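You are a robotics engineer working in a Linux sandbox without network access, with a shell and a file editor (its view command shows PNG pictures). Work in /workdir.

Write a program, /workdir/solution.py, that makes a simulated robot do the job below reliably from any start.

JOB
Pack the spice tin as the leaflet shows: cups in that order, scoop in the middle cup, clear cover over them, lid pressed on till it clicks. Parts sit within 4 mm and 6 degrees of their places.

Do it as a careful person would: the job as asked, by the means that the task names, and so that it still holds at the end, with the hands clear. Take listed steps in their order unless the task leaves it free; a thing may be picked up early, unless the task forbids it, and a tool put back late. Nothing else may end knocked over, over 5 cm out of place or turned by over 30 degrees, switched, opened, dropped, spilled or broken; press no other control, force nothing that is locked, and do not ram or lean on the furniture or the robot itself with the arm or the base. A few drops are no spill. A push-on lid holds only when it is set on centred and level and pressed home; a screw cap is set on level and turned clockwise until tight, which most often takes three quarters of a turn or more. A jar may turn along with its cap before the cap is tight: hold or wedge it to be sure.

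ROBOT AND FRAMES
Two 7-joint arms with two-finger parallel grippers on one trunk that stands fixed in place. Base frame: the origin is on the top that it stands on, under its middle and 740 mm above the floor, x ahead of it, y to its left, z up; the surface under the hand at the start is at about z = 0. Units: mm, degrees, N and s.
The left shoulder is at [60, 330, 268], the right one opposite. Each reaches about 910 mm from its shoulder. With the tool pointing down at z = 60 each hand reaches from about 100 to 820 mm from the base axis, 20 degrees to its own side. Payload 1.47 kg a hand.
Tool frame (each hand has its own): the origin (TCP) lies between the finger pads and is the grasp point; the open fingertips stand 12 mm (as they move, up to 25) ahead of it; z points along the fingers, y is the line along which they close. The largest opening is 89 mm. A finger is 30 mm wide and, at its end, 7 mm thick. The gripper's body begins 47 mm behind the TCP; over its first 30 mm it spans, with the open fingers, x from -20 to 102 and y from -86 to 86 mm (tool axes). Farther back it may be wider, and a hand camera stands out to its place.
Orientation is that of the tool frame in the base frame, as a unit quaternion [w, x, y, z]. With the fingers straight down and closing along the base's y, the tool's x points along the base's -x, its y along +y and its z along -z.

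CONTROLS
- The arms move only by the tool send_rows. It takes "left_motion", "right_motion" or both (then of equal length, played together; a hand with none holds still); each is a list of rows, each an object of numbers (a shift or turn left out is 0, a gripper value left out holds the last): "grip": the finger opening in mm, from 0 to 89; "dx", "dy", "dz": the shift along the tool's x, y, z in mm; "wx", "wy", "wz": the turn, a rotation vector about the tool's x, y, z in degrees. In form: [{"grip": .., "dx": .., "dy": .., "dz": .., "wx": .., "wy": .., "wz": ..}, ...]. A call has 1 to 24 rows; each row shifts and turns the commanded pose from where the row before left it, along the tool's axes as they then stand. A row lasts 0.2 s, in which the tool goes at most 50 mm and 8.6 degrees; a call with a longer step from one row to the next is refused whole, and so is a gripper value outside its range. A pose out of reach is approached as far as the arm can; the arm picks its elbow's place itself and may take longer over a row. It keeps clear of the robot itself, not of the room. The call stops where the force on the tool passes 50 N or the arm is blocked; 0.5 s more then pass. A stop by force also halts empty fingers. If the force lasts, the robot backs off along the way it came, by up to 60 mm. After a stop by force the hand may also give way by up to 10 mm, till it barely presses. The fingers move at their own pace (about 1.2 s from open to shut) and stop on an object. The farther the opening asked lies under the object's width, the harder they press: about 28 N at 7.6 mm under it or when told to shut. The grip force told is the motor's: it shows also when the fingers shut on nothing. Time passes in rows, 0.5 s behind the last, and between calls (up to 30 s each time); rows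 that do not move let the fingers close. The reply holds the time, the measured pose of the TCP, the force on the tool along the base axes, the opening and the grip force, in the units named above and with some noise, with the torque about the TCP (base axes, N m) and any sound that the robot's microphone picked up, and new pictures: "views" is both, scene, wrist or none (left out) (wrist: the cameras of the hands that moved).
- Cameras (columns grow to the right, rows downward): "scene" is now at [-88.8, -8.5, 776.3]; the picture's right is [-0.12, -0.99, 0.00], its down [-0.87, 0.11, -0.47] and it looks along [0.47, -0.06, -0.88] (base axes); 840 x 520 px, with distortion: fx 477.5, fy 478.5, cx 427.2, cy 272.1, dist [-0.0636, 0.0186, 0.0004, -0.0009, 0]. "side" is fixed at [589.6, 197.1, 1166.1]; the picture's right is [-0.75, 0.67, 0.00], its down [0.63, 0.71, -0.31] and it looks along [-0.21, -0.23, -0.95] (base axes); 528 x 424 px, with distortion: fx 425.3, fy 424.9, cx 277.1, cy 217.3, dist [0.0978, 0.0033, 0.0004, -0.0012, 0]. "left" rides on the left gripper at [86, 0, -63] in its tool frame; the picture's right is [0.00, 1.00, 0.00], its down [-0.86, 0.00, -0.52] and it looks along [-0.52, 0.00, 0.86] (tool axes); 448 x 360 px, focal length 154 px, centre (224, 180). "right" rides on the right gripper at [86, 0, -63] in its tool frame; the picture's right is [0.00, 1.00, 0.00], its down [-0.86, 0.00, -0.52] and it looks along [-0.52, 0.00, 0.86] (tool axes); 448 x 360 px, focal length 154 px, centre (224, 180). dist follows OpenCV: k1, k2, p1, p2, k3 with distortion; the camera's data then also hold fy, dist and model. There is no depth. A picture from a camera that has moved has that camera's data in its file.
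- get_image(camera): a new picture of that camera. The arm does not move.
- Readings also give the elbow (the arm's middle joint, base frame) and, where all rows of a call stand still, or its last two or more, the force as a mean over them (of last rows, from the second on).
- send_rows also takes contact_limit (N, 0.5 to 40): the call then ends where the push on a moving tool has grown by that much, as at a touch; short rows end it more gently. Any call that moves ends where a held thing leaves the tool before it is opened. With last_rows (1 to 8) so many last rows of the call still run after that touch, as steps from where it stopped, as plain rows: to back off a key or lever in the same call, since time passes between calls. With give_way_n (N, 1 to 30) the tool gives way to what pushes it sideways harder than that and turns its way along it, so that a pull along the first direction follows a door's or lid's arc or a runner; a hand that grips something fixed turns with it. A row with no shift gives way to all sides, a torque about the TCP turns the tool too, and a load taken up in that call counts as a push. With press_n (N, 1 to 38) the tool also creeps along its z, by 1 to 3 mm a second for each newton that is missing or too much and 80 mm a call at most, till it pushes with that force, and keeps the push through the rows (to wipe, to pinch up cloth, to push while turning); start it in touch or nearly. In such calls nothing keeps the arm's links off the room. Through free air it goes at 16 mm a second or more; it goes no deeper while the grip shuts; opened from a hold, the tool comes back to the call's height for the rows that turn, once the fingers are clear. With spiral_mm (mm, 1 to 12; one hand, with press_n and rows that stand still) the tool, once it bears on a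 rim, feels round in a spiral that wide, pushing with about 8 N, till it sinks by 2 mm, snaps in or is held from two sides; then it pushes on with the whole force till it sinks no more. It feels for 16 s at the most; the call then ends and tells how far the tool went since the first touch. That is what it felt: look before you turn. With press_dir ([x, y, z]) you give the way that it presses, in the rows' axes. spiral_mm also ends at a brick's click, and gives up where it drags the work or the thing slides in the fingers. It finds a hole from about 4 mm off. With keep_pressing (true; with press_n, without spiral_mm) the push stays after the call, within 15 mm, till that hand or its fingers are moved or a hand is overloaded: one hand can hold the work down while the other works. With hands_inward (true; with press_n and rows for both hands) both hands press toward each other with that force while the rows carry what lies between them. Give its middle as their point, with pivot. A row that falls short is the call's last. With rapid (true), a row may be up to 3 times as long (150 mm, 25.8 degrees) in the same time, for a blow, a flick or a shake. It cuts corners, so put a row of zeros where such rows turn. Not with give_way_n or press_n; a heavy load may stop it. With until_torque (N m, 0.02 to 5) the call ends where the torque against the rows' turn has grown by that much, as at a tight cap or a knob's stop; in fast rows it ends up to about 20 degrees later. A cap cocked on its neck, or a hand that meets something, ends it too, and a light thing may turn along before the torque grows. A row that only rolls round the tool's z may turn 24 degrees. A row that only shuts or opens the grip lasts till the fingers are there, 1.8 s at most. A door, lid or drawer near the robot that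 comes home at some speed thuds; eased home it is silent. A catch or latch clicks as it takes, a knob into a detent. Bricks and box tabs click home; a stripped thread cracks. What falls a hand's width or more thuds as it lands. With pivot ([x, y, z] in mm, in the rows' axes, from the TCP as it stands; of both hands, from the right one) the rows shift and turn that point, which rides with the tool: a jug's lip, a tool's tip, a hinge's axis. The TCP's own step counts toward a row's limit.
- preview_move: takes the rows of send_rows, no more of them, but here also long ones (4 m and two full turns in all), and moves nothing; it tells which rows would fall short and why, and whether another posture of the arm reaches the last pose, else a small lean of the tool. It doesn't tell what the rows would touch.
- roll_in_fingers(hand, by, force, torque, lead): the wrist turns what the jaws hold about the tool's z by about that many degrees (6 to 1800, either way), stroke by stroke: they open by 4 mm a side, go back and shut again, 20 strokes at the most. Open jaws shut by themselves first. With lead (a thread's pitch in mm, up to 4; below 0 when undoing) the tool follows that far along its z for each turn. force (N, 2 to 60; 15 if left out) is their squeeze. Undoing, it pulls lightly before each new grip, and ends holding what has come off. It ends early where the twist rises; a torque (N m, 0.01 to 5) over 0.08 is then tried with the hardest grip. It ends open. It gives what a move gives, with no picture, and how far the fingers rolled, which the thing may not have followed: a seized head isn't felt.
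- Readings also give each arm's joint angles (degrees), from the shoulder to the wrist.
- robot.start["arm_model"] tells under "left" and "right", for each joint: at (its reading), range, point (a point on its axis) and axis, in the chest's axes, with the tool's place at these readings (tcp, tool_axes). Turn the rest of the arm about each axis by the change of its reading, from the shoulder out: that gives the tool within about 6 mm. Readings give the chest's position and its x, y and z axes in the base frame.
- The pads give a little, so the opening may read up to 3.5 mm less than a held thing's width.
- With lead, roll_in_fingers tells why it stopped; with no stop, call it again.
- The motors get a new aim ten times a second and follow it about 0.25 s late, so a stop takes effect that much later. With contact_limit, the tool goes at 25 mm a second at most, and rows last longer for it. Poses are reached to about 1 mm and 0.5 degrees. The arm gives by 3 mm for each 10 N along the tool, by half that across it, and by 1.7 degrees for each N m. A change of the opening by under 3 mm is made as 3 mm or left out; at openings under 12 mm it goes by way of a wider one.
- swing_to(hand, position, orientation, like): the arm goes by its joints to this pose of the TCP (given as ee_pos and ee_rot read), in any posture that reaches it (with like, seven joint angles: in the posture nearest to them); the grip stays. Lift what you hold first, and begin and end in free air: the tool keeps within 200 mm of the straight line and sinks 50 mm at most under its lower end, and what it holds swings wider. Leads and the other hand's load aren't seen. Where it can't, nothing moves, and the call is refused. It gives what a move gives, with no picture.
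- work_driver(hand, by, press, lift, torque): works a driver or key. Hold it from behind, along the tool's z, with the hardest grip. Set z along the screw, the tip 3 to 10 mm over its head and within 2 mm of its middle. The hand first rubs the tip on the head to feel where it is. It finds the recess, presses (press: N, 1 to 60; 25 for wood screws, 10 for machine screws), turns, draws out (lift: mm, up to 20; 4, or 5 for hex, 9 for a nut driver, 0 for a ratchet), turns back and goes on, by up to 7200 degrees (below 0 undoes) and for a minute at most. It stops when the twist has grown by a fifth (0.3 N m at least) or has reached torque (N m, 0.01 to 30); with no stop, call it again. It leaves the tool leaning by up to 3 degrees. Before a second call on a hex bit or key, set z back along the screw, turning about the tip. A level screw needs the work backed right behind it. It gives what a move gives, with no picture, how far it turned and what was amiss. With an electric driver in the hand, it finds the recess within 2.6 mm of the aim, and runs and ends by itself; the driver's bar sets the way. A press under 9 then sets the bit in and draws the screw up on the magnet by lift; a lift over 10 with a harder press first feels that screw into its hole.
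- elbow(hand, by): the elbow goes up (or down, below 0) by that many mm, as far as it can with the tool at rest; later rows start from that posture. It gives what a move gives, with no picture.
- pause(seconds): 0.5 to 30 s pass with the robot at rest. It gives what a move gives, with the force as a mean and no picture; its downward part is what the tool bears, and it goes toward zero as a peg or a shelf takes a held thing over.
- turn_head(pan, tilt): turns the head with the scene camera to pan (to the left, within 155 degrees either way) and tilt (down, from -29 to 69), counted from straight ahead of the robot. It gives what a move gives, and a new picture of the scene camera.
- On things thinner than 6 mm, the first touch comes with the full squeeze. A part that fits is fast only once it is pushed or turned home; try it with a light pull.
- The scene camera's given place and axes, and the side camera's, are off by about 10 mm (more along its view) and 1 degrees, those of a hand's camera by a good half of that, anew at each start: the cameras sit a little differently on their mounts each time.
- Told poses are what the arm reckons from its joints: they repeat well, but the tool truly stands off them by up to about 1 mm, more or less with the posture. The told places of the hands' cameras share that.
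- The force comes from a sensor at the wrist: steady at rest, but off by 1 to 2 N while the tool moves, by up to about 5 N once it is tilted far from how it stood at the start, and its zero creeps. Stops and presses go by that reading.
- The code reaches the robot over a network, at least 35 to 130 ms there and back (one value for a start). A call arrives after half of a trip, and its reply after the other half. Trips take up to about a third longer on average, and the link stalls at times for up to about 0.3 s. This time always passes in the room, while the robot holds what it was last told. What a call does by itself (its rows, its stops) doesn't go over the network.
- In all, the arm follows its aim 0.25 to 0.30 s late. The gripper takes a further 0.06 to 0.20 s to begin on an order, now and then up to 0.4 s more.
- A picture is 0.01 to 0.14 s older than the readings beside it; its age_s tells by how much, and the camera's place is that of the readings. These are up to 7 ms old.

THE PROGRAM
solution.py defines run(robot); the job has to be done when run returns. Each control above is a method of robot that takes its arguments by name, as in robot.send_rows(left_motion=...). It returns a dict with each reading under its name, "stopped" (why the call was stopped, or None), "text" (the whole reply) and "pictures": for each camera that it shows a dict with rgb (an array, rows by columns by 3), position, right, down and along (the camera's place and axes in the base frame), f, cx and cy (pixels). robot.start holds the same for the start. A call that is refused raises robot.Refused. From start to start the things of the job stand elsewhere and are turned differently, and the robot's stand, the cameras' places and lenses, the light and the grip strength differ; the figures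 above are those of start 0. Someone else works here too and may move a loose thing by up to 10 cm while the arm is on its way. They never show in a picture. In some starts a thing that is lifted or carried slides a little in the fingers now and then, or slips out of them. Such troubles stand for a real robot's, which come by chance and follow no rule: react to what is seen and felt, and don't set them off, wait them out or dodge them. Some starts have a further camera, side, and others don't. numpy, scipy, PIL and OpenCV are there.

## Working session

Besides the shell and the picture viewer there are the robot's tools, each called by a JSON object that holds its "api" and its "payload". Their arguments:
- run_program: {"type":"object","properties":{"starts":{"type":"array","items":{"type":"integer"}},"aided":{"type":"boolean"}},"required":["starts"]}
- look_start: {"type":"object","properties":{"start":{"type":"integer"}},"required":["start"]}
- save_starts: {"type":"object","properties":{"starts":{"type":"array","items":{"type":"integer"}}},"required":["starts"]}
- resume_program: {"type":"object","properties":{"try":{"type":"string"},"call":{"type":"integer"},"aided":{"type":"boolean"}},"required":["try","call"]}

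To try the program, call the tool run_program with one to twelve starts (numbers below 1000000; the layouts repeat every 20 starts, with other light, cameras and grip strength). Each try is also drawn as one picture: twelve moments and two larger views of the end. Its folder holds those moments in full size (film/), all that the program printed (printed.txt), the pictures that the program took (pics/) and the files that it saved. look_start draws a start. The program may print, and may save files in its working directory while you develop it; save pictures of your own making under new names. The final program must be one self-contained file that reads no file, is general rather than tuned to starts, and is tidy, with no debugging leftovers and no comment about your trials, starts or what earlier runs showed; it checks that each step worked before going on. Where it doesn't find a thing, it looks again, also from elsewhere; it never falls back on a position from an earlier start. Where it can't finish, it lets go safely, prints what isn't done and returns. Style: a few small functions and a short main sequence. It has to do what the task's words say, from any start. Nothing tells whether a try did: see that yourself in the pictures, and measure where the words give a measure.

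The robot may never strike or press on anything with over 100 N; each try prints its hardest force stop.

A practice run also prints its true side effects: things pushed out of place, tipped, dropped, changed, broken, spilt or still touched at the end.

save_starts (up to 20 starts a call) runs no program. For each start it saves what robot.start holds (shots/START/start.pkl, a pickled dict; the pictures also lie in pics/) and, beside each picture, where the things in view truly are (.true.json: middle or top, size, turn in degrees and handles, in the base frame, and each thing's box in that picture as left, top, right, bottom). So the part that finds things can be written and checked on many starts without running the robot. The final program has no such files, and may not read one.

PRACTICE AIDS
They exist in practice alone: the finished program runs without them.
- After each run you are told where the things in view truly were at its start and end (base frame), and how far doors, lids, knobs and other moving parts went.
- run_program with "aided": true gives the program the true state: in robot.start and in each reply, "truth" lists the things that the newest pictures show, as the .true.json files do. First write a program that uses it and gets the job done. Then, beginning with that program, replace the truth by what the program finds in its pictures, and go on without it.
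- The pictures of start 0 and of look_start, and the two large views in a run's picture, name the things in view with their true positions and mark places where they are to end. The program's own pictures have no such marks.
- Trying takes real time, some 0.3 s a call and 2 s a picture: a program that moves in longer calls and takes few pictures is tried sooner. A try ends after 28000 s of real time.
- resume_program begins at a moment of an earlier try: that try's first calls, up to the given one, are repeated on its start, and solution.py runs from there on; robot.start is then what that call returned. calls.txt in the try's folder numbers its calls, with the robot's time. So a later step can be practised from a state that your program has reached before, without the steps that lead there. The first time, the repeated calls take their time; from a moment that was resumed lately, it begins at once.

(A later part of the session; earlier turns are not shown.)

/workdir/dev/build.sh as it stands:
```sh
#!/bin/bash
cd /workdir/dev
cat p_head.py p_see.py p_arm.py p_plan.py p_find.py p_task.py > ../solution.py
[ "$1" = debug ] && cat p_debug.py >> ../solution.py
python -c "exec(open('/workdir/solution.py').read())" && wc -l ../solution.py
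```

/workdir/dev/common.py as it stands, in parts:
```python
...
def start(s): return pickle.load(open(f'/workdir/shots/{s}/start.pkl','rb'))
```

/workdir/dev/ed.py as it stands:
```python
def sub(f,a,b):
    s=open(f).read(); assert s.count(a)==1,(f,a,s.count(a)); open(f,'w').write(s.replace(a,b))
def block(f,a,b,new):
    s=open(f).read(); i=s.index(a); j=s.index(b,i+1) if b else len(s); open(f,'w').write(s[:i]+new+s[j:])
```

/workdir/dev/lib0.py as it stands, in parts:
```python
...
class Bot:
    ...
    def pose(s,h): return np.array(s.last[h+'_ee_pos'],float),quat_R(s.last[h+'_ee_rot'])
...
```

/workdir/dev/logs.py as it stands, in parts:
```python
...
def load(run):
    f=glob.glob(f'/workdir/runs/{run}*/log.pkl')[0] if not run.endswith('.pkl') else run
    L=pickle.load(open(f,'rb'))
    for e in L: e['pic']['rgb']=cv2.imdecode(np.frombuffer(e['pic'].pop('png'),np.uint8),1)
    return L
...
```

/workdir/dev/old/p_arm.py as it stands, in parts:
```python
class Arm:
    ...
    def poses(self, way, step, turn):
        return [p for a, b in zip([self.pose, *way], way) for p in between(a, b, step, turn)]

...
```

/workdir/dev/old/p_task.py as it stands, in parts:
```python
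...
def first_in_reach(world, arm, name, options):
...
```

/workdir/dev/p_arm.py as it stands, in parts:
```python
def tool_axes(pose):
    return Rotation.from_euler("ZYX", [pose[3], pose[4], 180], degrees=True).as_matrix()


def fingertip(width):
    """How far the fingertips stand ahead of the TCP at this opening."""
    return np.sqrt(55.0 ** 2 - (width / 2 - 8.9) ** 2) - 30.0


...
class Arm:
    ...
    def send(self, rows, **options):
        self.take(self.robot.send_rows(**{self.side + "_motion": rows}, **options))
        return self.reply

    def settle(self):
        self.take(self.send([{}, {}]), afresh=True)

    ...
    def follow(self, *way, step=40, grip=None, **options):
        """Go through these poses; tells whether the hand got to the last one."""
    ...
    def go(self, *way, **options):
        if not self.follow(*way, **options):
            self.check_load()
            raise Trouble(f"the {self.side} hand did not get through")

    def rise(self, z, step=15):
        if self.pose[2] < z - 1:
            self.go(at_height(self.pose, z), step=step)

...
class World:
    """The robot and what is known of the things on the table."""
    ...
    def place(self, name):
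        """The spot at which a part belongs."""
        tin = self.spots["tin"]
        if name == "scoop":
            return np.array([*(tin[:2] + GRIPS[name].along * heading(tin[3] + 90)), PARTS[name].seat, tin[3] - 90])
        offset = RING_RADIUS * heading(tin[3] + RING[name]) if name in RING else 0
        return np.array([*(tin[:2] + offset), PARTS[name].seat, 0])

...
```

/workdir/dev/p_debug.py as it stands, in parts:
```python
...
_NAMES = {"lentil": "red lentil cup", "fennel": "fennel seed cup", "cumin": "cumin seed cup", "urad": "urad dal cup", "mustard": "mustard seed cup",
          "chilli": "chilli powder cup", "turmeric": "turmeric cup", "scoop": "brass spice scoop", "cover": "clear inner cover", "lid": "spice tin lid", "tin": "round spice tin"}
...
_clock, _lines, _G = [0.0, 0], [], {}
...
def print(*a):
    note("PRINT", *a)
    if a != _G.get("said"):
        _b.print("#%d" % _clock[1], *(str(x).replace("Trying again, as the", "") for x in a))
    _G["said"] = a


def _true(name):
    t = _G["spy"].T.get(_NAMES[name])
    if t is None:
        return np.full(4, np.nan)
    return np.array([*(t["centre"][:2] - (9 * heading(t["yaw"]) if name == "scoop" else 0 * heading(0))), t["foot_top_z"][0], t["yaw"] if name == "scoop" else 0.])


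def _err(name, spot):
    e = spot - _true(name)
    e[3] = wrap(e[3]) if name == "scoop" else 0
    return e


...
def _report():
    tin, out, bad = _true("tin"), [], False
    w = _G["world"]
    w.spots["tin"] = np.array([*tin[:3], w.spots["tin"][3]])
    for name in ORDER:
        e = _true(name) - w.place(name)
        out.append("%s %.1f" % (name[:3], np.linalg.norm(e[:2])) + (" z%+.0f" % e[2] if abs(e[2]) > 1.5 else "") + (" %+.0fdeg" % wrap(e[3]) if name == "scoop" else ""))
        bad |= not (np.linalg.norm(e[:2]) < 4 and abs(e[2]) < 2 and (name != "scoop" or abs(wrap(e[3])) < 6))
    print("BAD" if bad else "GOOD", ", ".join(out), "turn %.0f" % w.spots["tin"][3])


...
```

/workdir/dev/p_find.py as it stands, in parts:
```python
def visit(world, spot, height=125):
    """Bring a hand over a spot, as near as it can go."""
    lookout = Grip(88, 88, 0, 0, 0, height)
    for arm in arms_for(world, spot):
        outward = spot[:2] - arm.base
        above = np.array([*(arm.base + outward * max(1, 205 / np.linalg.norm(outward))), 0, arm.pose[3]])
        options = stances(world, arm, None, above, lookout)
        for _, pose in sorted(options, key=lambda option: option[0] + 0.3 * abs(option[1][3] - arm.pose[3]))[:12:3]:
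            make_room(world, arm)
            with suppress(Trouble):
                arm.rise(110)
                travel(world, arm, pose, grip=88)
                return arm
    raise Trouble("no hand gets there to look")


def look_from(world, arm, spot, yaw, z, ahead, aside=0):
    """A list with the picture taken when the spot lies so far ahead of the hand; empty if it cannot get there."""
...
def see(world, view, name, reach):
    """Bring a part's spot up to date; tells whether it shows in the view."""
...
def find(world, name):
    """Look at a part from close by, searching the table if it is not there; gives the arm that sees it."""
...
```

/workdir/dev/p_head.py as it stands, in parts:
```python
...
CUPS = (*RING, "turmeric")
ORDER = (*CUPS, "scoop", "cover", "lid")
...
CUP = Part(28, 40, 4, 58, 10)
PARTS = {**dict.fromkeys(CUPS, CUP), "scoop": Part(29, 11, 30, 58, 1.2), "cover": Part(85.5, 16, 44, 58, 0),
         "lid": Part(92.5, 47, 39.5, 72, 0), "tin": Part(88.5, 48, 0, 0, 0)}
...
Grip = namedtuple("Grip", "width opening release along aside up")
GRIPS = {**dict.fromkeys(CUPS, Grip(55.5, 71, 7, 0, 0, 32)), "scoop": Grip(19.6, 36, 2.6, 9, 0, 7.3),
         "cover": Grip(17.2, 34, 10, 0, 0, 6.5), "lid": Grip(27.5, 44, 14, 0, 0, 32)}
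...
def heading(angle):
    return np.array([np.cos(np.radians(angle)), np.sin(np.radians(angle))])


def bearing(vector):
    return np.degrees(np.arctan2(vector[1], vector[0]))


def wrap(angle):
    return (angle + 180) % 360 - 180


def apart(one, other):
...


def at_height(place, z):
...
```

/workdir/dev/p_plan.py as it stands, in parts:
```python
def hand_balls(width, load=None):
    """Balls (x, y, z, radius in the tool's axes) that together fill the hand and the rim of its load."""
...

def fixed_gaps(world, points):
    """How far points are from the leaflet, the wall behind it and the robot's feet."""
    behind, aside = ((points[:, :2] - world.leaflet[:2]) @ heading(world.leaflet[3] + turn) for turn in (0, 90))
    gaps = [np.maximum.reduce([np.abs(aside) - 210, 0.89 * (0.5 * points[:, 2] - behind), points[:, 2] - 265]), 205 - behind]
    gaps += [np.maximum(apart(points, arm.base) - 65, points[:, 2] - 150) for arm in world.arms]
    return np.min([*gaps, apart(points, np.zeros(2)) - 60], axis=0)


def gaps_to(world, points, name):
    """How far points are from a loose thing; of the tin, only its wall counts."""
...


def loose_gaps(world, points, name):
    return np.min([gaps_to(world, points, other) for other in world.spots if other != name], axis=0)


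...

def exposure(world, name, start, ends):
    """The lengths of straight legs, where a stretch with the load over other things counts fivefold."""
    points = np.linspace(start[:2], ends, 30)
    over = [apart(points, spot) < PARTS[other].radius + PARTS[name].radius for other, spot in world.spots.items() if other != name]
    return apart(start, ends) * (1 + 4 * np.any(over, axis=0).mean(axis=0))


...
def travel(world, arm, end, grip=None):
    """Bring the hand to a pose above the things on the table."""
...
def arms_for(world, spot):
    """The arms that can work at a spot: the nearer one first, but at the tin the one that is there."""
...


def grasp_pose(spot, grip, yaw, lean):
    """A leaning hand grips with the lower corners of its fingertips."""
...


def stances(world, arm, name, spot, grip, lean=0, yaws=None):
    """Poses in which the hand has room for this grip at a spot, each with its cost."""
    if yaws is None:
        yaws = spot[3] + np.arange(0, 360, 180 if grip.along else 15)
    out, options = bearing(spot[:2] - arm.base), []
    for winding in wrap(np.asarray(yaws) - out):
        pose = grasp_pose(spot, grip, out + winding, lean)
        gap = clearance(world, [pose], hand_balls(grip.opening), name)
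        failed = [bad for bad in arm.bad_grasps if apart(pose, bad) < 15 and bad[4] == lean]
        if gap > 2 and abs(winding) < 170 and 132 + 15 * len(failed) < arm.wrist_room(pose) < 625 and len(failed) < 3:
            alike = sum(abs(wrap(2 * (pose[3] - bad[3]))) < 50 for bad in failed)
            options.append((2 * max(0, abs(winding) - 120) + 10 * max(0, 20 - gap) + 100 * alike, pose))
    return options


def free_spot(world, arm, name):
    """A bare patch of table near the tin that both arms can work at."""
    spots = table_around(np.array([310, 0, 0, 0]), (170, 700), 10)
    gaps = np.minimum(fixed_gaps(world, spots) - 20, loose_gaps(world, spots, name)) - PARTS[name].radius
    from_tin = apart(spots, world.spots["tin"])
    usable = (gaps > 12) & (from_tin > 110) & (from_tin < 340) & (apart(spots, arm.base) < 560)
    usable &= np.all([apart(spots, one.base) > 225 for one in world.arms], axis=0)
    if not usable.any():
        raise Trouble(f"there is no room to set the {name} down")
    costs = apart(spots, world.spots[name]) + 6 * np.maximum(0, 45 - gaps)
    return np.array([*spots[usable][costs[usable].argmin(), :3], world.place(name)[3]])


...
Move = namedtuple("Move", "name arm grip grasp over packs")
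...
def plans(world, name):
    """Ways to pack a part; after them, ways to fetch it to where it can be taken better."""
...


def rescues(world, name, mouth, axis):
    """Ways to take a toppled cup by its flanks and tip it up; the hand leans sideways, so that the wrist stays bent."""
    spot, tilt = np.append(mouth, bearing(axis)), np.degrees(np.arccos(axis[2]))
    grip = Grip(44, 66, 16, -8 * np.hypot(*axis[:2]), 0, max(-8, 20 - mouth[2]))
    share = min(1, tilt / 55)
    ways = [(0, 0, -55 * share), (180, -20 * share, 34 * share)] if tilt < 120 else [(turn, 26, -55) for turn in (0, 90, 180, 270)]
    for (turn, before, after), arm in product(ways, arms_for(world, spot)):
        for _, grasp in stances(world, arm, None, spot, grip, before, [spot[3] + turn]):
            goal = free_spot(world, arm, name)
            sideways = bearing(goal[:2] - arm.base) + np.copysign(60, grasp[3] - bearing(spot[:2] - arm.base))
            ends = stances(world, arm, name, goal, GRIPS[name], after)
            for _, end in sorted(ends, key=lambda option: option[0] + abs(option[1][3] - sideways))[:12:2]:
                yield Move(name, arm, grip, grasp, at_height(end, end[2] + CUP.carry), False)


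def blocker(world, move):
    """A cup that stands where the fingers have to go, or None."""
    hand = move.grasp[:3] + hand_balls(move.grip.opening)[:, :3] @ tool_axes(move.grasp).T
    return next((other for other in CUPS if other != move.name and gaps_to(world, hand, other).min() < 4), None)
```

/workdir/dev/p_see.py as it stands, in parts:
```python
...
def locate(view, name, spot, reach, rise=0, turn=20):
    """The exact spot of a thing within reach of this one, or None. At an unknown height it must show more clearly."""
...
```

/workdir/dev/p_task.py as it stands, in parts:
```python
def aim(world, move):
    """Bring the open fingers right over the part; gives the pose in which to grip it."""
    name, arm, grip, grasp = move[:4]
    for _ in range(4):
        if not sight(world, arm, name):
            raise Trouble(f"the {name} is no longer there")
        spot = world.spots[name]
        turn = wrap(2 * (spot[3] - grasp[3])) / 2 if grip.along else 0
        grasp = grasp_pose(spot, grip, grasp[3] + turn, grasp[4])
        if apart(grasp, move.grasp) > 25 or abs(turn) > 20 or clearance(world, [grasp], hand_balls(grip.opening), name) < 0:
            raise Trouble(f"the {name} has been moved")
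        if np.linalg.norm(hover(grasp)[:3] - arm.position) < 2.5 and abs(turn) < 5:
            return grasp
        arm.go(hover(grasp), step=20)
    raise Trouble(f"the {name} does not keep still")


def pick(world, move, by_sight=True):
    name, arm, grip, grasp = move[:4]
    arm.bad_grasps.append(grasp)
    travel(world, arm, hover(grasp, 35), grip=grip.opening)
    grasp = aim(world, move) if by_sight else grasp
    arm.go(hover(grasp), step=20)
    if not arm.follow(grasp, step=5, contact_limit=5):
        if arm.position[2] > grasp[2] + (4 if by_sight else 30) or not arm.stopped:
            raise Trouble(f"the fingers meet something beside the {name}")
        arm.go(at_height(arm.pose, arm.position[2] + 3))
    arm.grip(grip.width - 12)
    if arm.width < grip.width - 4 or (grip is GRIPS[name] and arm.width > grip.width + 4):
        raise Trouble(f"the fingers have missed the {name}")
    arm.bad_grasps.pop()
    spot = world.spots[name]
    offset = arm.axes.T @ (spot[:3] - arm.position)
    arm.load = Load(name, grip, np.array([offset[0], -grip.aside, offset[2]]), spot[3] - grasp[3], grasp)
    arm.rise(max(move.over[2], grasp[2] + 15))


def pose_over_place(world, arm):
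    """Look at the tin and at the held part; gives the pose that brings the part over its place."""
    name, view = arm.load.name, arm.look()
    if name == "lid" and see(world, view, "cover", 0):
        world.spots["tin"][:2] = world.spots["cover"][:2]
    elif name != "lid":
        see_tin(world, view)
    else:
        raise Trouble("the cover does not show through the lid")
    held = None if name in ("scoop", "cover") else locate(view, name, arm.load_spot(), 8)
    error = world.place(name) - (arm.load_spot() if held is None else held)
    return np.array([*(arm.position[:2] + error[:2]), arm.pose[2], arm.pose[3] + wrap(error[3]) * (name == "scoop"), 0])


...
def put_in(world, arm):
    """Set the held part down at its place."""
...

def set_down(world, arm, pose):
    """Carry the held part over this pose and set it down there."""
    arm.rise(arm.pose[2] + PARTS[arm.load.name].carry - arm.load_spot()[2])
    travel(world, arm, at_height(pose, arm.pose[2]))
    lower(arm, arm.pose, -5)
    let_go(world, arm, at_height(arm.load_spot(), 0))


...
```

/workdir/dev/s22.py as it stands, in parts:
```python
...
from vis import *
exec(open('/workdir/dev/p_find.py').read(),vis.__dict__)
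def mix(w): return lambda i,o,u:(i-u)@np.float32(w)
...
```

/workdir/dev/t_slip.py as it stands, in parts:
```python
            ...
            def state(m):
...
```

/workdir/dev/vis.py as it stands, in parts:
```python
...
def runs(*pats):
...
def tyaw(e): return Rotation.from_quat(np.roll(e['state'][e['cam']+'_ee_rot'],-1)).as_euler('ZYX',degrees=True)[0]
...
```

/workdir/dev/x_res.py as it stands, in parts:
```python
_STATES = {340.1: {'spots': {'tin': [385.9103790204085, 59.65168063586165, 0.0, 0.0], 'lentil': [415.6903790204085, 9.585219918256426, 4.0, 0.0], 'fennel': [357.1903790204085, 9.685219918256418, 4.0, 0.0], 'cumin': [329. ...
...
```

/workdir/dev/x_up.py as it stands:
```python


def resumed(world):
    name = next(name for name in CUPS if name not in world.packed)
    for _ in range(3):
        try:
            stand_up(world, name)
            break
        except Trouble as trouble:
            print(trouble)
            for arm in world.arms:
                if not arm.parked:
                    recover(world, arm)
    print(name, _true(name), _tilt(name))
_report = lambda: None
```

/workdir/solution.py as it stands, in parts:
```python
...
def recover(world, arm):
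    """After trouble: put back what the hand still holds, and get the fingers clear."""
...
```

View /workdir/view/a.png

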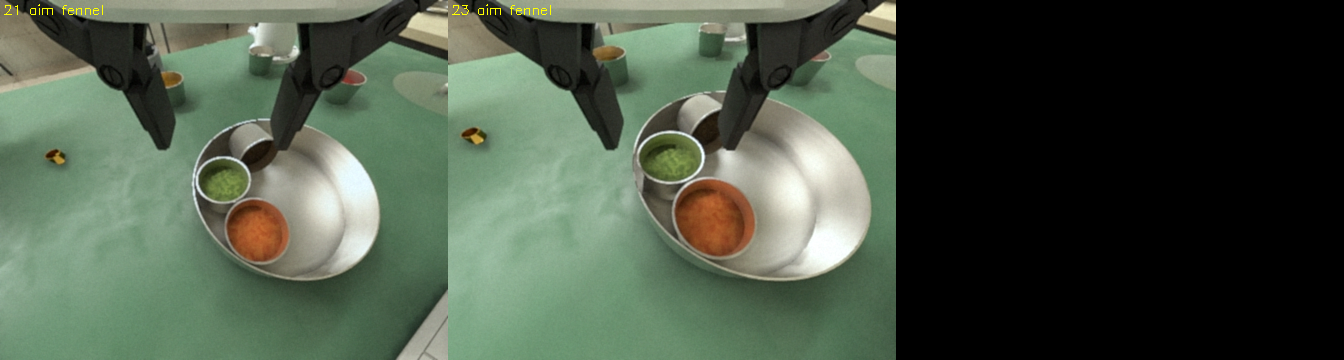

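```bash
cd /workdir/dev; python - <<'EOF'
from ed import *
block('p_plan.py','def loose_gaps(','def exposure(','''def gaps(world, points, ignored):
    """How far points are from all things but the loose ones named."""
    return np.min([fixed_gaps(world, points), *(gaps_to(world, points, name) for name in world.spots if name not in ignored)], axis=0)


def clearance(world, poses, balls, ignored=PARTS):
    """The least gap that the hand has in these poses."""
    points = np.vstack([pose[:3] + balls[:, :3] @ tool_axes(pose).T for pose in poses])
    return (gaps(world, points, ignored) - np.tile(balls[:, 3], len(poses))).min()


''')
sub('p_plan.py','''    gaps = [np.maximum.reduce([np.abs(aside) - 210, 0.89 * (0.5 * points[:, 2] - behind), points[:, 2] - 265]), 205 - behind]
    gaps += [np.maximum(apart(points, arm.base) - 65, points[:, 2] - 150) for arm in world.arms]
    return np.min([*gaps, apart(points, np.zeros(2)) - 60], axis=0)''','''    leaflet = np.max([np.abs(aside) - 210, 0.89 * (0.5 * points[:, 2] - behind), points[:, 2] - 265], axis=0)
    feet = [np.maximum(apart(points, arm.base) - 65, points[:, 2] - 150) for arm in world.arms]
    return np.min([leaflet, 205 - behind, *feet, apart(points, np.zeros(2)) - 60], axis=0)''')
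sub('p_plan.py','def fixed_gaps(','''def closing_balls(grip):
    """The hand with all the space that its fingers close through."""
    return np.vstack([hand_balls(width) for width in np.linspace(grip.width, grip.opening, 3)])


def fixed_gaps(''')
sub('p_plan.py','def stances(world, arm, name, spot,','def stances(world, arm, ignored, spot,')
sub('p_plan.py','''    out, options = bearing(spot[:2] - arm.base), []
''','''    out, balls, options = bearing(spot[:2] - arm.base), closing_balls(grip), []
''')
sub('p_plan.py','gap = clearance(world, [pose], hand_balls(grip.opening), name)','gap = clearance(world, [pose], balls, ignored)')
sub('p_plan.py','''    gaps = np.minimum(fixed_gaps(world, spots) - 20, loose_gaps(world, spots, name)) - PARTS[name].radius''','''    room = np.minimum(fixed_gaps(world, spots) - 20, gaps(world, spots, [name])) - PARTS[name].radius''')
sub('p_plan.py','usable = (gaps > 12)','usable = (room > 12)')
sub('p_plan.py','np.maximum(0, 45 - gaps)','np.maximum(0, 45 - room)')
s=open('p_plan.py').read().replace('stances(world, arm, name,','stances(world, arm, [name],'); open('p_plan.py','w').write(s)
sub('p_find.py','stances(world, arm, None, above','stances(world, arm, PARTS, above')
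sub('p_task.py','clearance(world, [grasp], hand_balls(grip.opening), name) < 0','clearance(world, [grasp], closing_balls(grip), [name]) < 0')
block('p_plan.py','def rescues(','def blocker(','''def rescues(world, name, mouth, axis):
    """Ways to take a toppled cup by its flanks and tip it up; after them, by its ends, to lay it in the open."""
    spot, tilt = np.append(mouth, bearing(axis)), np.degrees(np.arccos(axis[2]))
    flanks, ends = Grip(52, 65, 16, -4, 0, max(-6, 20 - mouth[2])), Grip(40, 52, 14, -20, 0, 0)
    share = min(1, tilt / 55)
    ways = [(flanks, 0, 0, -55 * share), (flanks, 180, -20 * share, 34 * share)] + [(ends, 90, 0, 0), (ends, -90, 0, 0)] * (tilt > 70)
    if tilt > 120:
        ways = [(flanks, turn, 26, -55) for turn in (0, 90, 180, 270)]
    for (grip, turn, lean_before, lean_after), arm in product(ways, arms_for(world, spot)):
        for _, grasp in stances(world, arm, CUPS, spot, grip, lean_before, [spot[3] + turn]):
            goal = free_spot(world, arm, name)
            # Leaning straight outward would stretch the wrist till it flips.
            sideways = bearing(goal[:2] - arm.base) + np.copysign(60, grasp[3] - bearing(spot[:2] - arm.base))
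            options = stances(world, arm, [name], goal, GRIPS[name], lean_after)
            for _, end in sorted(options, key=lambda option: option[0] + abs(option[1][3] - sideways))[:12:2]:
                yield Move(name, arm, grip, grasp, at_height(end, end[2] + CUP.carry), False)


''')
sub('p_task.py','if arm.position[2] > grasp[2] + (4 if by_sight else 30) or','if arm.position[2] > grasp[2] + (4 if by_sight else 12) or')
EOF
cat > mock.py <<'EOF'
import numpy as np,pickle
exec(''.join(open('/workdir/dev/p_%s.py'%k).read() for k in 'head see arm plan find task'.split()))
np.set_printoptions(suppress=True,precision=1,linewidth=170)
class R: start=pickle.load(open('/workdir/shots/0/start.pkl','rb'))
def world(state):
    w=World(R); w.spots={k:np.array(v,float) for k,v in state['spots'].items()}; w.leaflet=np.array(state['leaflet']); return w
EOF
cat > s23.py <<'EOF'
from mock import *
exec(open('x_res.py').read())
for t,name,mouth,h in((340.1,'cumin',[349,65,30],-9),(258.4,'lentil',[387.1,-239.3,31],132)):
    w=world(_STATES[t]); mouth=np.array(mouth,float); axis=np.r_[heading(h)*.995,.1]
    w.spots[name]=np.append(mouth-20*(axis+[0,0,1]),0)
    for g,turn in((Grip(52,65,16,-4,0,-6),0),(Grip(40,52,14,-20,0,0),90)):
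        print(name,clearance(w,[grasp_pose(np.append(mouth,h),g,h+turn,0)],closing_balls(g),CUPS))
    m=next(rescues(w,name,mouth,axis)); print(m.grip,m.grasp,blocker(w,m))
    if blocker(w,m): m=next(m for m in plans(w,blocker(w,m)) if not m.packs); print(m.grip,m.grasp)
# all poses of a lying cup in the empty tin
w=world(_STATES[258.4]); tin=w.spots['tin']; n={}
for r in range(0,64,6):
    row=''
    for a in range(0,181,15):
        axis=np.r_[heading(a+90)*.995,.1]; c=np.r_[tin[:2]+r*heading(90),30]
        P=np.array([c[:2]+s*20*axis[:2]+u*q*heading(a) for s,q in((1,28),(-1,24)) for u in(-1,1)])
        if apart(P,tin).max()>87: row+=' '; continue
        w.spots['lentil']=np.append(c-[0,0,20],0)
        m=next(rescues(w,'lentil',c+20*axis,axis),None)
        row+='.' if m is None else 'F' if m.grip.width>45 else 'E'
    print(r,row)
EOF
python s23.py
```

```text
cumin 11.0
cumin -5.793996631216558Traceback (most recent call last):
  File "/workdir/dev/s23.py", line 8, in <module>
    m=next(rescues(w,name,mouth,axis)); print(m.grip,m.grasp,blocker(w,m))
  File "<string>", line 638, in rescues
TypeError: can't multiply sequence by non-int of type 'numpy.bool'
```

```bash
cd /workdir/dev; python - <<'EOF'
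from ed import *
sub('p_plan.py',''' + [(ends, 90, 0, 0), (ends, -90, 0, 0)] * (tilt > 70)
    if tilt > 120:
        ways = [(flanks, turn, 26, -55) for turn in (0, 90, 180, 270)]
''','''
    if tilt > 120:
        ways = [(flanks, turn, 26, -55) for turn in (0, 90, 180, 270)]
    elif tilt > 70:
        ways += [(ends, 90, 0, 0), (ends, -90, 0, 0)]
''')
EOF
python s23.py
```

```text
cumin 11.0
cumin -5.793996631216558
Grip(width=52, opening=65, release=16, along=-4, aside=0, up=-6) [345.   65.6  46.3  -9.    0. ] fennel
Grip(width=7, opening=18, release=10, along=0, aside=25, up=30) [ 369.7   31.3   58.7 -210.     0. ]
lentil 4.583158472407291
lentil -5.44613184199315
Grip(width=52, opening=65, release=16, along=-4, aside=0, up=-6) [ 389.8 -242.3   47.3  132.     0. ] None
0 FFFFFFFFFFFFF
6 FFFFFFFFFFFFF
12 FFFFFFFFFFFFF
18 FFFFFFFFFFFFF
24 FFFFFFFFFFFFF
30 FFFEEEFFFFFFF
36 FEEEEEEFFFFFF
42 EEEEEEEEFFFFF
48 E..EEEEEEFFFF
54 ...   EE..FFF
60 .           F
```

```bash
cd /workdir/dev; ./build.sh debug; cat x_res.py x_up.py >> ../solution.py
```

```text
1195 ../solution.py
```

{"api": "resume_program", "payload": {"try": "runs/033_start73", "call": 283, "aided": true}}

```text
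start 73: the program ran to its end; ended at 443 s after 81 calls; force stops 0; side effects: none; picture: runs/038_start73/film.png
truly, at the start (base frame, mm): round spice tin middle [387.0, 59.0, 24.0], turned 13.0 degrees; turmeric cup middle [128.0, 26.0, 20.0], turned 133.0 degrees; chilli powder cup middle [283.0, 305.0, 20.0], turned -82.0 degrees; mustard seed cup middle [425.0, -256.0, 20.0], turned 22.0 degrees; urad dal cup middle [119.0, 241.0, 20.0], turned 163.0 degrees; cumin seed cup middle [113.0, -172.0, 20.0], turned -161.0 degrees; fennel seed cup middle [490.0, 273.0, 20.0], turned 152.0 degrees; red lentil cup middle [209.0, 136.0, 20.0], turned 120.0 degrees; brass spice scoop middle [189.0, -170.0, 6.0], turned 25.0 degrees; clear inner cover middle [380.0, 501.0, 8.0], turned -126.0 degrees; spice tin lid middle [352.0, -471.0, 24.0], turned -98.0 degrees; leaflet middle [646.0, -25.0, 133.0], turned -88.0 degrees
truly, at the end (base frame, mm): round spice tin middle [387.0, 59.0, 24.0], turned 13.0 degrees; turmeric cup middle [128.0, 26.0, 20.0], turned 133.0 degrees; chilli powder cup middle [283.0, 305.0, 20.0], turned -82.0 degrees; mustard seed cup middle [425.0, -256.0, 20.0], turned 22.0 degrees; urad dal cup middle [119.0, 241.0, 20.0], turned 163.0 degrees; cumin seed cup middle [221.0, 95.0, 20.0], turned -53.0 degrees; fennel seed cup middle [290.0, -68.0, 20.0], turned -165.0 degrees; red lentil cup middle [416.0, 10.0, 24.0], turned -180.0 degrees; brass spice scoop middle [189.0, -170.0, 6.0], turned 25.0 degrees; clear inner cover middle [380.0, 501.0, 8.0], turned -126.0 degrees; spice tin lid middle [352.0, -471.0, 24.0], turned -98.0 degrees
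#80 cumin [221.  95.   0.   0.] 0
END t 441 cpu 5.7
```

```bash
cd /workdir; r=$(ls runs | tail -1); grep -E "ALLR|PLAN|FAILED|grip|TRUTH|sight" runs/$r/notes.txt | sed 's/  */ /g' | cut -c1-170
```

```text
 356.5 #15 ALLROUND cumin err [-1.6 1.9 -4.3] mouth [347.2 65.9 26. ] tilt 89.06 84 head -8.41 score 0.6
 356.5 #16 PLAN cumin left 52 [343.2 66.5 42.3 -8.4 0. ] [226.4 93.7 117.4 60. -55. ] ASIDE
 356.5 #17 PLAN fennel left 7 [ 369.7 31.3 58.7 -210. 0. ] [ 283.5 -45.9 112.7 -165. 0. ] ASIDE
 360.4 #20 sight fennel True [358.1 10.1 4. 0. ] err [0.1 1.1 0. 0. ] tilt 0 off place [-0.1 0.2 0. 0. ]
 361.7 #22 sight fennel True [358.1 10.1 4. 0. ] err [0.1 1.1 0. 0. ] tilt 0 off place [-0.2 0. 0. 0. ]
 365.9 #25 grip -5 6.8
 378.4 #32 follow left [ 283.5 -45.9 50.8 -165. 0. ] FAILED miss [-0. -0. 8.] 6.1
 379.6 #33 grip 16.1 16.0
 396.9 #50 ALLROUND cumin err [-1.4 1.1 -2.9] mouth [347.3 65.2 27.8] tilt 88.2 84 head -8.45 score 0.51
 396.9 #51 PLAN cumin left 52 [343.4 65.7 44. -8.4 0. ] [226.4 93.7 117.4 60. -55. ] ASIDE
 407.0 #56 grip 40 54.7
 421.1 #62 follow left [226.4 93.7 29. 60. -55. ] FAILED miss [ 0. -0. 19.5] 54.7
 422.3 #63 TRUTH moved cumin seed cup [229.0, 96.0, 28.0] [221.0, 95.0, 20.0] -38.0 -53.0
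 422.3 #63 grip 70.7 70.7
 441.1 #80 ALLROUND cumin err [ 0.1 1.7 -1.2] mouth [222.4 97.2 38.7] tilt 4.25 0 head 22.93 score 0.67
```

```bash
cd /workdir; cat dev/s15.py | head -30; grep -E "scoop" runs/033_start71/notes.txt | sed 's/array//g; s/  */ /g' | cut -c1-170; cd dev; python - <<'EOF'
from vis import *
for b,L in runs('033_start71'):
    for e in L:
        if e['call']>385 and 'brass spice scoop' in e['truth']: t=e['T']['scoop']; print(e['call'],e['tag'],t['centre'],t['yaw'],t['tilt'],'tur',e['T']['turmeric']['centre'],e['T']['turmeric']['yaw'],'hand %.1f'%tyaw(e) if e['cam']!='scene' else '')
EOF
```

```text
from vis import *
for b,L in runs(*sys.argv[1:]):
    for i,e in enumerate(L):
        if e['tag']=='find scoop' and L[i-1]['tag'].startswith('align'):
            a,t=L[i-1]['T']['scoop'],e['T']['scoop']; v=view(e); s=tspot(t,'scoop')
            r=locate(v,'scoop',np.array([*s[:2],30,-90]),10)
            tin=e['T']['tin']['centre']
            print(b,e['cam'][0],round(tyaw(e)),'held',a['yaw'],a['tilt'],a['foot_top_z'][0],'after',t['yaw'],t['tilt'],np.subtract(t['centre'],tin)[:2],'seen err',None if r is None else (r-s).round(1), None if r is None else [round(float(edge_score(v,LOOKS['scoop']._replace(edges={k:w}),r[None])[0]),2) for k,w in LOOKS['scoop'].edges.items()])
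 83.8 #63 SEARCH {'lentil': 4, 'fennel': 1, 'cumin': 9, 'urad': 10, 'mustard': 6, 'chilli': 7, 'turmeric': 7, 'scoop': 3, 'cover': 2, 'lid': 16}
 505.4 #397 sight scoop True [307.1 -74.1 0. 284.2] err [-1. 0.1 0. 2.2] tilt 0
 505.4 #398 PLAN scoop right 19.6 [309.3 -82.8 32.3 104.2 0. ] [289. 55.6 90.3 90. 0. ] packs
 512.0 #402 sight scoop True [306.2 -75.7 0. 282.2] err [-1.9 -1.5 0. 0.2] tilt 0
 513.3 #404 sight scoop True [306.6 -75.9 0. 282.2] err [-1.5 -1.7 0. 0.2] tilt 0
 526.8 #414 lower scoop 31.2 31.64 [-0.8, 0.1, -0.4] [0.01, -0.12, 0.0]
 531.9 #420 sight scoop True [285.7 62.8 30. -94.7] err [-2. -1.1 0. 0.3] tilt 0 off place [-1.1 -1.2 0. -4.7]
387 align [310.0, -83.0, 6.0] -78.0 0 tur [289.0, 55.0, 78.0] 67.0 hand -44.8
394 find turmeric [310.0, -83.0, 6.0] -78.0 0 tur [291.0, 55.0, 24.0] 66.0 hand -45.3
397 find scoop [310.0, -83.0, 6.0] -78.0 0 tur [291.0, 55.0, 24.0] 66.0 hand -45.3
402 aim scoop [310.0, -83.0, 6.0] -78.0 0 tur [291.0, 55.0, 24.0] 66.0 hand 104.2
404 aim scoop [310.0, -83.0, 6.0] -78.0 0 tur [291.0, 55.0, 24.0] 66.0 hand 102.1
411 align [289.0, 58.0, 63.0] -91.0 0 tur [291.0, 55.0, 24.0] 66.0 hand 90.3
413 align [289.0, 56.0, 63.0] -91.0 1 tur [291.0, 55.0, 24.0] 66.0 hand 89.8
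420 find scoop [287.0, 55.0, 36.0] -95.0 0 tur [290.0, 54.0, 24.0] 62.0 hand 89.7
427 find cover [287.0, 55.0, 36.0] -95.0 0 tur [290.0, 54.0, 24.0] 62.0 hand 90.1
431 aim cover [287.0, 55.0, 36.0] -95.0 0 tur [290.0, 54.0, 24.0] 62.0 hand 60.0
433 aim cover [287.0, 55.0, 36.0] -95.0 0 tur [290.0, 54.0, 24.0] 62.0 hand 59.6
440 align [287.0, 55.0, 36.0] -95.0 0 tur [290.0, 54.0, 24.0] 62.0 hand 60.1
442 align [287.0, 55.0, 36.0] -95.0 0 tur [290.0, 54.0, 24.0] 62.0 hand 60.1
453 find cover [287.0, 55.0, 36.0] -95.0 0 tur [290.0, 54.0, 24.0] 62.0 hand 59.6
459 find lid [287.0, 55.0, 36.0] -95.0 0 tur [290.0, 54.0, 24.0] 62.0 hand -90.0
463 aim lid [287.0, 55.0, 36.0] -95.0 0 tur [290.0, 54.0, 24.0] 62.0 hand -60.0
465 aim lid [287.0, 55.0, 36.0] -95.0 0 tur [290.0, 54.0, 24.0] 62.0 hand -60.0
472 align [287.0, 55.0, 36.0] -95.0 0 tur [290.0, 54.0, 24.0] 62.0 hand -59.9
474 align [287.0, 55.0, 36.0] -95.0 0 tur [290.0, 54.0, 24.0] 62.0 hand -60.0
486 find lid [286.0, 53.0, 36.0] -95.0 0 tur [289.0, 52.0, 24.0] 62.0 hand -59.9
490 start [286.0, 53.0, 36.0] -95.0 0 tur [289.0, 52.0, 24.0] 62.0 
```

```bash
cd /workdir/dev; cat x_scoop.py; grep -h "GOOD\|BAD" ../runs/0{29,30,31,32,33}*/printed.txt | grep -o "sco [0-9.]* [+-][0-9]*deg" | awk '{printf "%s/%s ",$2,$3}'
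```

```text
_put_in0 = put_in


def look_round(world, arm, home):
    side = np.sign(wrap(home[3]))
    for yaw, back, z in ((90 * side, 40, 72), (90 * side, 80, 72), (45 * side, 40, 72), (0, 40, 72), (0, 0, 110), (-45 * side, 40, 72)):
        pose = np.array([*(world.spots["tin"][:2] - back * heading(yaw)), z, home[3] + wrap(yaw - home[3]), 0])
        if clearance(world, [pose], hand_balls(88)) > 10 and arm.can_follow([pose]) and arm.follow(pose, grip=88):
            arm.look()


def put_in(world, arm):
    name = arm.load.name
    _put_in0(world, arm)
    if name != "scoop":
        return
    home = arm.pose.copy()
    for want in (9, -9, 0):
        look_round(world, arm, home)
        s, cup = _true("scoop"), _true("turmeric")
        _b.print("scoop", (s - world.place("scoop"))[:3], "yaw %.0f" % s[3], "tilt", _tilt("scoop"), "cup", (cup - _true("tin"))[:3], _tilt("turmeric"))
        centre = (s[:2] + 9 * heading(s[3]) + cup[:2]) / 2
        pose = np.array([*centre, 38.5 + fingertip(19.6), home[3] + wrap(2 * (s[3] - home[3])) / 2, 0])
        arm.go(at_height(pose, 85), grip=25)
        ok = arm.follow(pose, step=2.5, contact_limit=3)
        arm.grip(8)
        w = arm.width
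        arm.go(at_height(arm.pose, 89), step=15)
        arm.look()
        h = _true("scoop")
        end = np.array([*(arm.position[:2] + _true("tin")[:2] - h[:2] - 9 * heading(h[3])), 89, arm.pose[3] + wrap(-90 + want - h[3]), 0])
        _b.print("  down", ok, "w", w, arm.width, "held z", h[2], "turned %.0f" % (h[3] - s[3]), "tilt", _tilt("scoop"), "cup z", _true("turmeric")[2], "want", want - 90)
        if h[2] < 45:
            arm.grip(30)
            continue
        arm.go(end, step=20)
        arm.follow(at_height(end, pose[2]), step=2.5, contact_limit=3)
        arm.grip(arm.width + 2.6)
        arm.settle()
        arm.follow(at_height(arm.pose, 90), step=10)
    look_round(world, arm, home)
    s = _true("scoop")
    _b.print("scoop", (s - world.place("scoop"))[:3], "yaw %.0f" % s[3], "tilt", _tilt("scoop"))
    arm.go(home)
3.2/-1deg 1.0/-1deg 0.0/+0deg 1.0/+0deg 1.3/+1deg 0.8/+1deg 2.2/-12deg 2.4/-1deg 0.5/-3deg 2.0/-1deg 1.5/+1deg 0.5/+3deg 4.5/+8deg 2.4/-2deg 1.7/-2deg 8.3/-15deg 2.2/-1deg 2.2/+1deg 1.0/+0deg 1.2/-5deg 1.0/+0deg 1.4/+0deg 
```

```bash
cd /workdir; for r in runs/0{1[3-9],2[0-9],30,31}_*; do [ -f $r/notes.txt ] && grep -q DROP $r/notes.txt || { x=$(grep -h "PRINT.*left the fingers" $r/notes.txt 2>/dev/null | awk '{printf "%s ",$8}'); [ -n "$x" ] && echo -n "${r#runs/}: $x; "; }; done; echo; ls -d runs/0{1[3-9],2[0-9],30,31}_* | wc -l
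```

```text
015_start20: chilli turmeric ; 015_start38: lid ; 022_start40: cumin mustard lid ; 022_start48: cumin urad urad ; 022_start50: cover ; 022_start52: fennel ; 022_start53: fennel fennel ; 029_start55: mustard ; 029_start56: lentil lid ; 029_start57: chilli ; 029_start58: lid ; 029_start62: urad ; 030_start66: urad chilli ; 030_start67: mustard turmeric ; 
59
```

```bash
cd /workdir/dev; python - <<'EOF'
from ed import *
sub('p_arm.py','''            return np.array([*(tin[:2] + GRIPS[name].along * heading(tin[3] + 90)), PARTS[name].seat, tin[3] - 90])''',
'''            middle = self.spots["turmeric"][:2]
            return np.array([*(middle + GRIPS[name].along * heading(tin[3] + 90)), PARTS[name].seat, tin[3] - 90])''')
sub('p_task.py','''    held = None if''','''    if name == "scoop":
        see(world, view, "turmeric", 0)
    held = None if''')
sub('p_task.py','def set_down(','''def twist(world, arm, angle):
    """Turn the middle cup, and the scoop with it, by pressing the fingertips on its rim."""
    yaw = arm.pose[3] + wrap(6 * (world.spots["tin"][3] + 30 - arm.pose[3] - angle / 2)) / 6
    pose = np.array([*world.spots["turmeric"][:2], CUP.seat + CUP.height + fingertip(37), yaw, 0])
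    arm.go(at_height(pose, 80), grip=37)
    arm.follow(at_height(pose, pose[2] - 3), step=1.5, contact_limit=2)
    arm.send([{}] * 3 + [{"wz": -float(angle) / 8}] * 8 + [{}] * 2, press_n=4)
    arm.settle()
    arm.rise(90, step=10)


def set_down(''')
sub('p_debug.py','''    for name in ORDER:
        e = _true''','''    w.spots["turmeric"] = w.spots["tin"]
    for name in ORDER:
        e = _true''')
EOF
cat > x_sc.py <<'EOF'


def look_askew(world, arm):
    out = []
    for turn in sorted((45, -45, 135, -135), key=lambda turn: abs(wrap(turn - arm.pose[3]))):
        spot = world.spots["turmeric"]
        if len(out) < 2:
            for view in look_from(world, arm, spot, arm.pose[3] + wrap(turn - arm.pose[3]), 72, 40):
                r = locate(view, "scoop", world.place("scoop"), 10)
                see(world, view, "turmeric", 0)
                out.append("%d:" % turn + ("None" if r is None else "%+.0f" % _err("scoop", r)[3]))
    return " ".join(out)


def state():
    s, c = _true("scoop"), _true("turmeric")
    return "(%+.0f %+.0f %+.0fd)" % (*(s[:2] + 9 * heading(s[3]) - c[:2]), wrap(s[3] + 90))


def resumed(world):
    rng = np.random.default_rng(1)
    home = world.spots["scoop"].copy()
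    for k in range(CYCLES):
        try:
            arm = find(world, "scoop")
            move = first_in_reach(world, plans(world, "scoop"))
            arm = move.arm
            pick(world, move)
            if not move.packs:
                set_down(world, arm, move.over)
                continue
            travel(world, arm, move.over)
            c0 = _true("turmeric"), _G["spy"].T[_NAMES["turmeric"]]["yaw"]
            put_in(world, arm)
            held = wrap(_true("scoop")[3] + 90)
            back = arm.pose.copy()
            seen = look_askew(world, arm)
            line = "%s held %+.0f %s cup %+.0fd seen %s" % (arm.side[0], held, state(), wrap(_G["spy"].T[_NAMES["turmeric"]]["yaw"] - c0[1]), seen)
            if k % 2:
                angle, before, c = rng.choice([-12, -6, 6, 12]), _true("scoop"), _true("turmeric")
                twist(world, arm, angle)
                seen = look_askew(world, arm)
                line += " | twist %+d: %+.0f cup moved %.0f seen %s" % (angle, wrap(_true("scoop") - before)[3], apart(c, _true("turmeric")), seen)
            s, c = _true("scoop"), _true("turmeric")
            pose = np.array([*(s[:2] + 9 * heading(s[3]) + c[:2]) / 2, 38.5 + fingertip(19.6), back[3] + wrap(2 * (s[3] - back[3])) / 2, 0])
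            arm.go(at_height(arm.pose, 90), at_height(pose, 85), grip=24)
            arm.follow(pose, step=2.5, contact_limit=3)
            arm.grip(8)
            _b.print(line, "| out %.0f" % arm.width)
            if arm.width < 15:
                break
            arm.rise(100)
            end = np.array([*home[:2] + rng.uniform(-15, 15, 2), 100, bearing(home[:2] - arm.base) + rng.uniform(-90, 90), 0])
            travel(world, arm, end)
            arm.go(at_height(end, 34.5), step=10)
            arm.grip(30)
            arm.rise(110)
            world.spots["scoop"] = at_height(end, 0)
        except Trouble as trouble:
            _b.print(trouble)
            break
_report = lambda: None
CYCLES = 8
EOF
for r in 69 70 71 75 80; do grep -E "sight scoop|PLAN scoop" ../runs/033_start$r/notes.txt | grep -B1 packs | head -1 | cut -c1-80; done
```

```text
 529.1 #449 sight scoop True [419.5 -88.8   0.  124. ] err [ 0.2 -0.5  0.  -2. ]
 655.2 #521 sight scoop True [ 279.9 -280.     0.   165.3] err [ 0.2  0.1  0.  -
 505.4 #397 sight scoop True [307.1 -74.1   0.  284.2] err [-1.   0.1  0.   2.2]
 509.4 #433 sight scoop True [ 240.8 -191.7    0.    16.1] err [-0.7  1.2  0.  -
 527.4 #427 sight scoop True [ 562.5 -293.1    0.  -156.7] err [-0.8  0.4  0.   
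```

```bash
cd /workdir/dev; python mkres.py 033_start69:448 033_start71:396 033_start75:432 033_start80:426 033_start70:520; ./build.sh debug; cat x_res.py x_sc.py >> ../solution.py
```

```text
{529.1: [536.0156873988917, 50.2024021369598, 0, 1.0], 505.4: [500.0, 76.0, 0, 0.0], 509.7: [535.2509028232381, 181.8150832043551, 0, 4.0], 527.4: [521.2681009187008, -58.11274989914378, 0, 9.0], 655.2: [470.1411579202789, -57.609396506976786, 0, -3.0]}
1210 ../solution.py
```

{"api": "resume_program", "payload": {"try": "runs/033_start71", "call": 396, "aided": true}}

```text
start 71: the program ran to its end; ended at 554 s after 38 calls; force stops 0; side effects: none; picture: runs/039_start71/film.png
truly, at the start (base frame, mm): round spice tin middle [289.0, 55.0, 24.0], turned -87.0 degrees; turmeric cup middle [126.0, -86.0, 20.0], turned 67.0 degrees; chilli powder cup middle [135.0, 123.0, 20.0], turned 114.0 degrees; mustard seed cup middle [190.0, -209.0, 20.0], turned -155.0 degrees; urad dal cup middle [44.0, 193.0, 20.0], turned -83.0 degrees; cumin seed cup middle [262.0, -364.0, 20.0], turned -59.0 degrees; fennel seed cup middle [443.0, 200.0, 20.0], turned -105.0 degrees; red lentil cup middle [264.0, 328.0, 20.0], turned -153.0 degrees; brass spice scoop middle [310.0, -83.0, 6.0], turned -78.0 degrees; clear inner cover middle [377.0, 470.0, 8.0], turned 0.0 degrees; spice tin lid middle [508.0, -295.0, 24.0], turned -100.0 degrees; leaflet middle [603.0, 76.0, 133.0], turned -90.0 degrees
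truly, at the end (base frame, mm): round spice tin middle [289.0, 55.0, 24.0], turned -87.0 degrees; turmeric cup middle [291.0, 55.0, 24.0], turned 66.0 degrees; chilli powder cup middle [346.0, 57.0, 24.0], turned 114.0 degrees; mustard seed cup middle [317.0, 108.0, 24.0], turned -155.0 degrees; urad dal cup middle [260.0, 105.0, 24.0], turned -85.0 degrees; cumin seed cup middle [231.0, 56.0, 24.0], turned 14.0 degrees; fennel seed cup middle [259.0, 5.0, 24.0], turned -103.0 degrees; red lentil cup middle [318.0, 5.0, 24.0], turned -153.0 degrees; brass spice scoop middle [304.0, -44.0, 6.0], turned 160.0 degrees; clear inner cover middle [377.0, 470.0, 8.0], turned 0.0 degrees; spice tin lid middle [508.0, -295.0, 24.0], turned -100.0 degrees; leaflet middle [603.0, 76.0, 133.0], turned -90.0 degrees
r held +1 (+0 +2 +1d) cup +0d seen 45:+3 135:-1 | out 20
the right hand did not get through
END t 554 cpu 1.4
```

```bash
cd /workdir; ls runs | tail -2; sed 's/array//g; s/  */ /g' runs/039_start71/notes.txt | tail -22 | cut -c1-190; grep -c "def twist" dev/p_task.py
```

```text
038_start73
039_start71
 514.6 #10 sight scoop True [307.2 -75.8 0. 280.7] err [-0.9 -1.6 0. -1.3] tilt 0
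 515.8 #11 follow right [308.9 -84.7 75. 100.7 0. ] miss [-0.4 0.6 0.2] 35.6
 518.4 #12 follow right [308.9 -84.7 32.3 100.7 0. ] miss [ 0.5 -0.2 0.4] 35.6
 520.2 #13 grip 7.6 19.7
 521.8 #14 follow right [308.9 -84.7 90.3 100.7 0. ] miss [ 0.3 -0.1 -0.6] 19.7
 523.8 #16 follow right [290.7 55.4 90.3 90. 0. ] miss [-0.4 1. 0.1] 19.7
 523.8 #17 tin tin (([-1.6, -0.3, 0. , 0. ]), ([-1.6, -0.9, 0. , 0. ])) 0
 524.9 #18 follow right [290.1 54.1 90.3 90. 0. ] miss [ 0.6 -0.4 0. ] 19.7
 524.9 #19 tin tin (([-1.7, -0.1, 0. , 0. ]), ([-0.1, 0.3, 0. , 0. ])) 0
 528.2 #20 follow right [289.8 54.2 63.9 90. 0. ] miss [ 0.1 -0.1 -0. ] 19.7
 528.2 #20 lower scoop 31.2 31.24 [-1.1, 0.2, -0.1] [-0.01, -0.14, 0.01]
 529.5 #21 grip 22.3 22.4
 532.4 #23 follow right [289.9 54.1 110. 90. -0.2] miss [-0.2 0.2 0.3] 22.4
 534.9 #25 follow right [261.4 26.3 72. 45. 0. ] miss [-0.6 -0.4 0.4] 88.0
 538.6 #28 follow right [318.5 26. 72. 135. 0. ] miss [ 0. 0.4 -0.5] 88.0
 541.1 #30 follow right [291. 56. 85. 91. 0.] miss [ 0.7 -0.1 0. ] 24.0
 543.7 #31 follow right [291. 56. 63.5 91. 0. ] miss [ 0. -0.2 0.2] 24.0
 544.9 #32 grip 8 19.7
 546.3 #33 follow right [291. 56. 100. 91. 0.] miss [-0.4 0. -0.4] 19.7
 550.7 #35 follow right [305.9 -62.2 100. -18.1 0. ] miss [ 0.1 -0.1 1.1] 19.7
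 552.5 #36 STOPPED stopped in row 7 (right hand): the held thing left the tool; the commanded pose is now the measured one [250.7, 619.0, 381.1] [306.3, -61.3, 39.1]
 553.5 #37 follow right [305.9 -62.2 34.5 -18.1 0. ] FAILED miss [0.4 1. 4.5] 8.1
1
```

```bash
cd /workdir/dev
python - <<'EOF'
from ed import *
sub('x_sc.py','arm.go(at_height(end, 34.5), step=10)','arm.follow(at_height(end, 34.5), step=10)')
sub('x_sc.py','''            _b.print(trouble)
            break''','''            _b.print(trouble)
            recover(world, arm)''')
EOF
./build.sh debug; cat x_res.py x_sc.py >> ../solution.py
```

```text
1210 ../solution.py
```

{"api": "resume_program", "payload": {"try": "runs/033_start71", "call": 396, "aided": true}}

```text
start 71: the program ran to its end; ended at 557 s after 41 calls; force stops 0; side effects: none; picture: runs/040_start71/film.png
truly, at the start (base frame, mm): round spice tin middle [289.0, 55.0, 24.0], turned -87.0 degrees; turmeric cup middle [126.0, -86.0, 20.0], turned 67.0 degrees; chilli powder cup middle [135.0, 123.0, 20.0], turned 114.0 degrees; mustard seed cup middle [190.0, -209.0, 20.0], turned -155.0 degrees; urad dal cup middle [44.0, 193.0, 20.0], turned -83.0 degrees; cumin seed cup middle [262.0, -364.0, 20.0], turned -59.0 degrees; fennel seed cup middle [443.0, 200.0, 20.0], turned -105.0 degrees; red lentil cup middle [264.0, 328.0, 20.0], turned -153.0 degrees; brass spice scoop middle [310.0, -83.0, 6.0], turned -78.0 degrees; clear inner cover middle [377.0, 470.0, 8.0], turned 0.0 degrees; spice tin lid middle [508.0, -295.0, 24.0], turned -100.0 degrees; leaflet middle [603.0, 76.0, 133.0], turned -90.0 degrees
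truly, at the end (base frame, mm): round spice tin middle [289.0, 55.0, 24.0], turned -87.0 degrees; turmeric cup middle [291.0, 55.0, 24.0], turned 66.0 degrees; chilli powder cup middle [346.0, 57.0, 24.0], turned 114.0 degrees; mustard seed cup middle [317.0, 108.0, 24.0], turned -155.0 degrees; urad dal cup middle [260.0, 105.0, 24.0], turned -85.0 degrees; cumin seed cup middle [231.0, 56.0, 24.0], turned 14.0 degrees; fennel seed cup middle [259.0, 5.0, 24.0], turned -103.0 degrees; red lentil cup middle [318.0, 5.0, 24.0], turned -153.0 degrees; brass spice scoop middle [308.0, -63.0, 6.0], turned 162.0 degrees; clear inner cover middle [377.0, 470.0, 8.0], turned 0.0 degrees; spice tin lid middle [508.0, -295.0, 24.0], turned -100.0 degrees; leaflet middle [603.0, 76.0, 133.0], turned -90.0 degrees
r held -1 (-1 +1 -1d) cup +0d seen 135:+5 45:+2 | out 20
#41 Traceback (most recent call last):
  File "solution.py", line 1201, in run
    _run(spy)
    ~~~~^^^^^
  File "solution.py", line 1225, in _run
    resumed(world)
    ~~~~~~~^^^^^^^
  File "solution.py", line 1250, in resumed
    arm = find(world, "scoop")
  File "solution.py", line 841, in find
    if sight(world, arm, name):
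       ~~~~~^^^^^^^^^^^^^^^^^^
  File "solution.py", line 1158, in new
    r = old(*a, **k)
  File "solution.py", line 832, in sight
    return see(world, view, name, 110) or (near_tin and see_fallen(world, view, name))
           ~~~^^^^^^^^^^^^^^^^^^^^^^^^
  File "solution.py", line 790, in see
    spot = locate(view, name, glimpse(view, name, table_around(spot, reach))[0], 10, turn=180)
                                                  ~~~~~~~~~~~~^^^^^^^^^^^^^
  File "solution.py", line 225, in table_around
    return at_height(spot, 0) + grid((*np.broadcast_to(reach, 2), 0, 0), (step, step, 1, 1))
           ~~~~~~~~~~~~~~~~~~~^~~~~~~~~~~~~~~~~~~~~~~~~~~~~~~~~~~~~~~~~~~~~~~~~~~~~~~~~~~~~~
ValueError: operands could not be broadcast together with shapes (5,) (5329,4) 

END t 557 cpu 1.0
```

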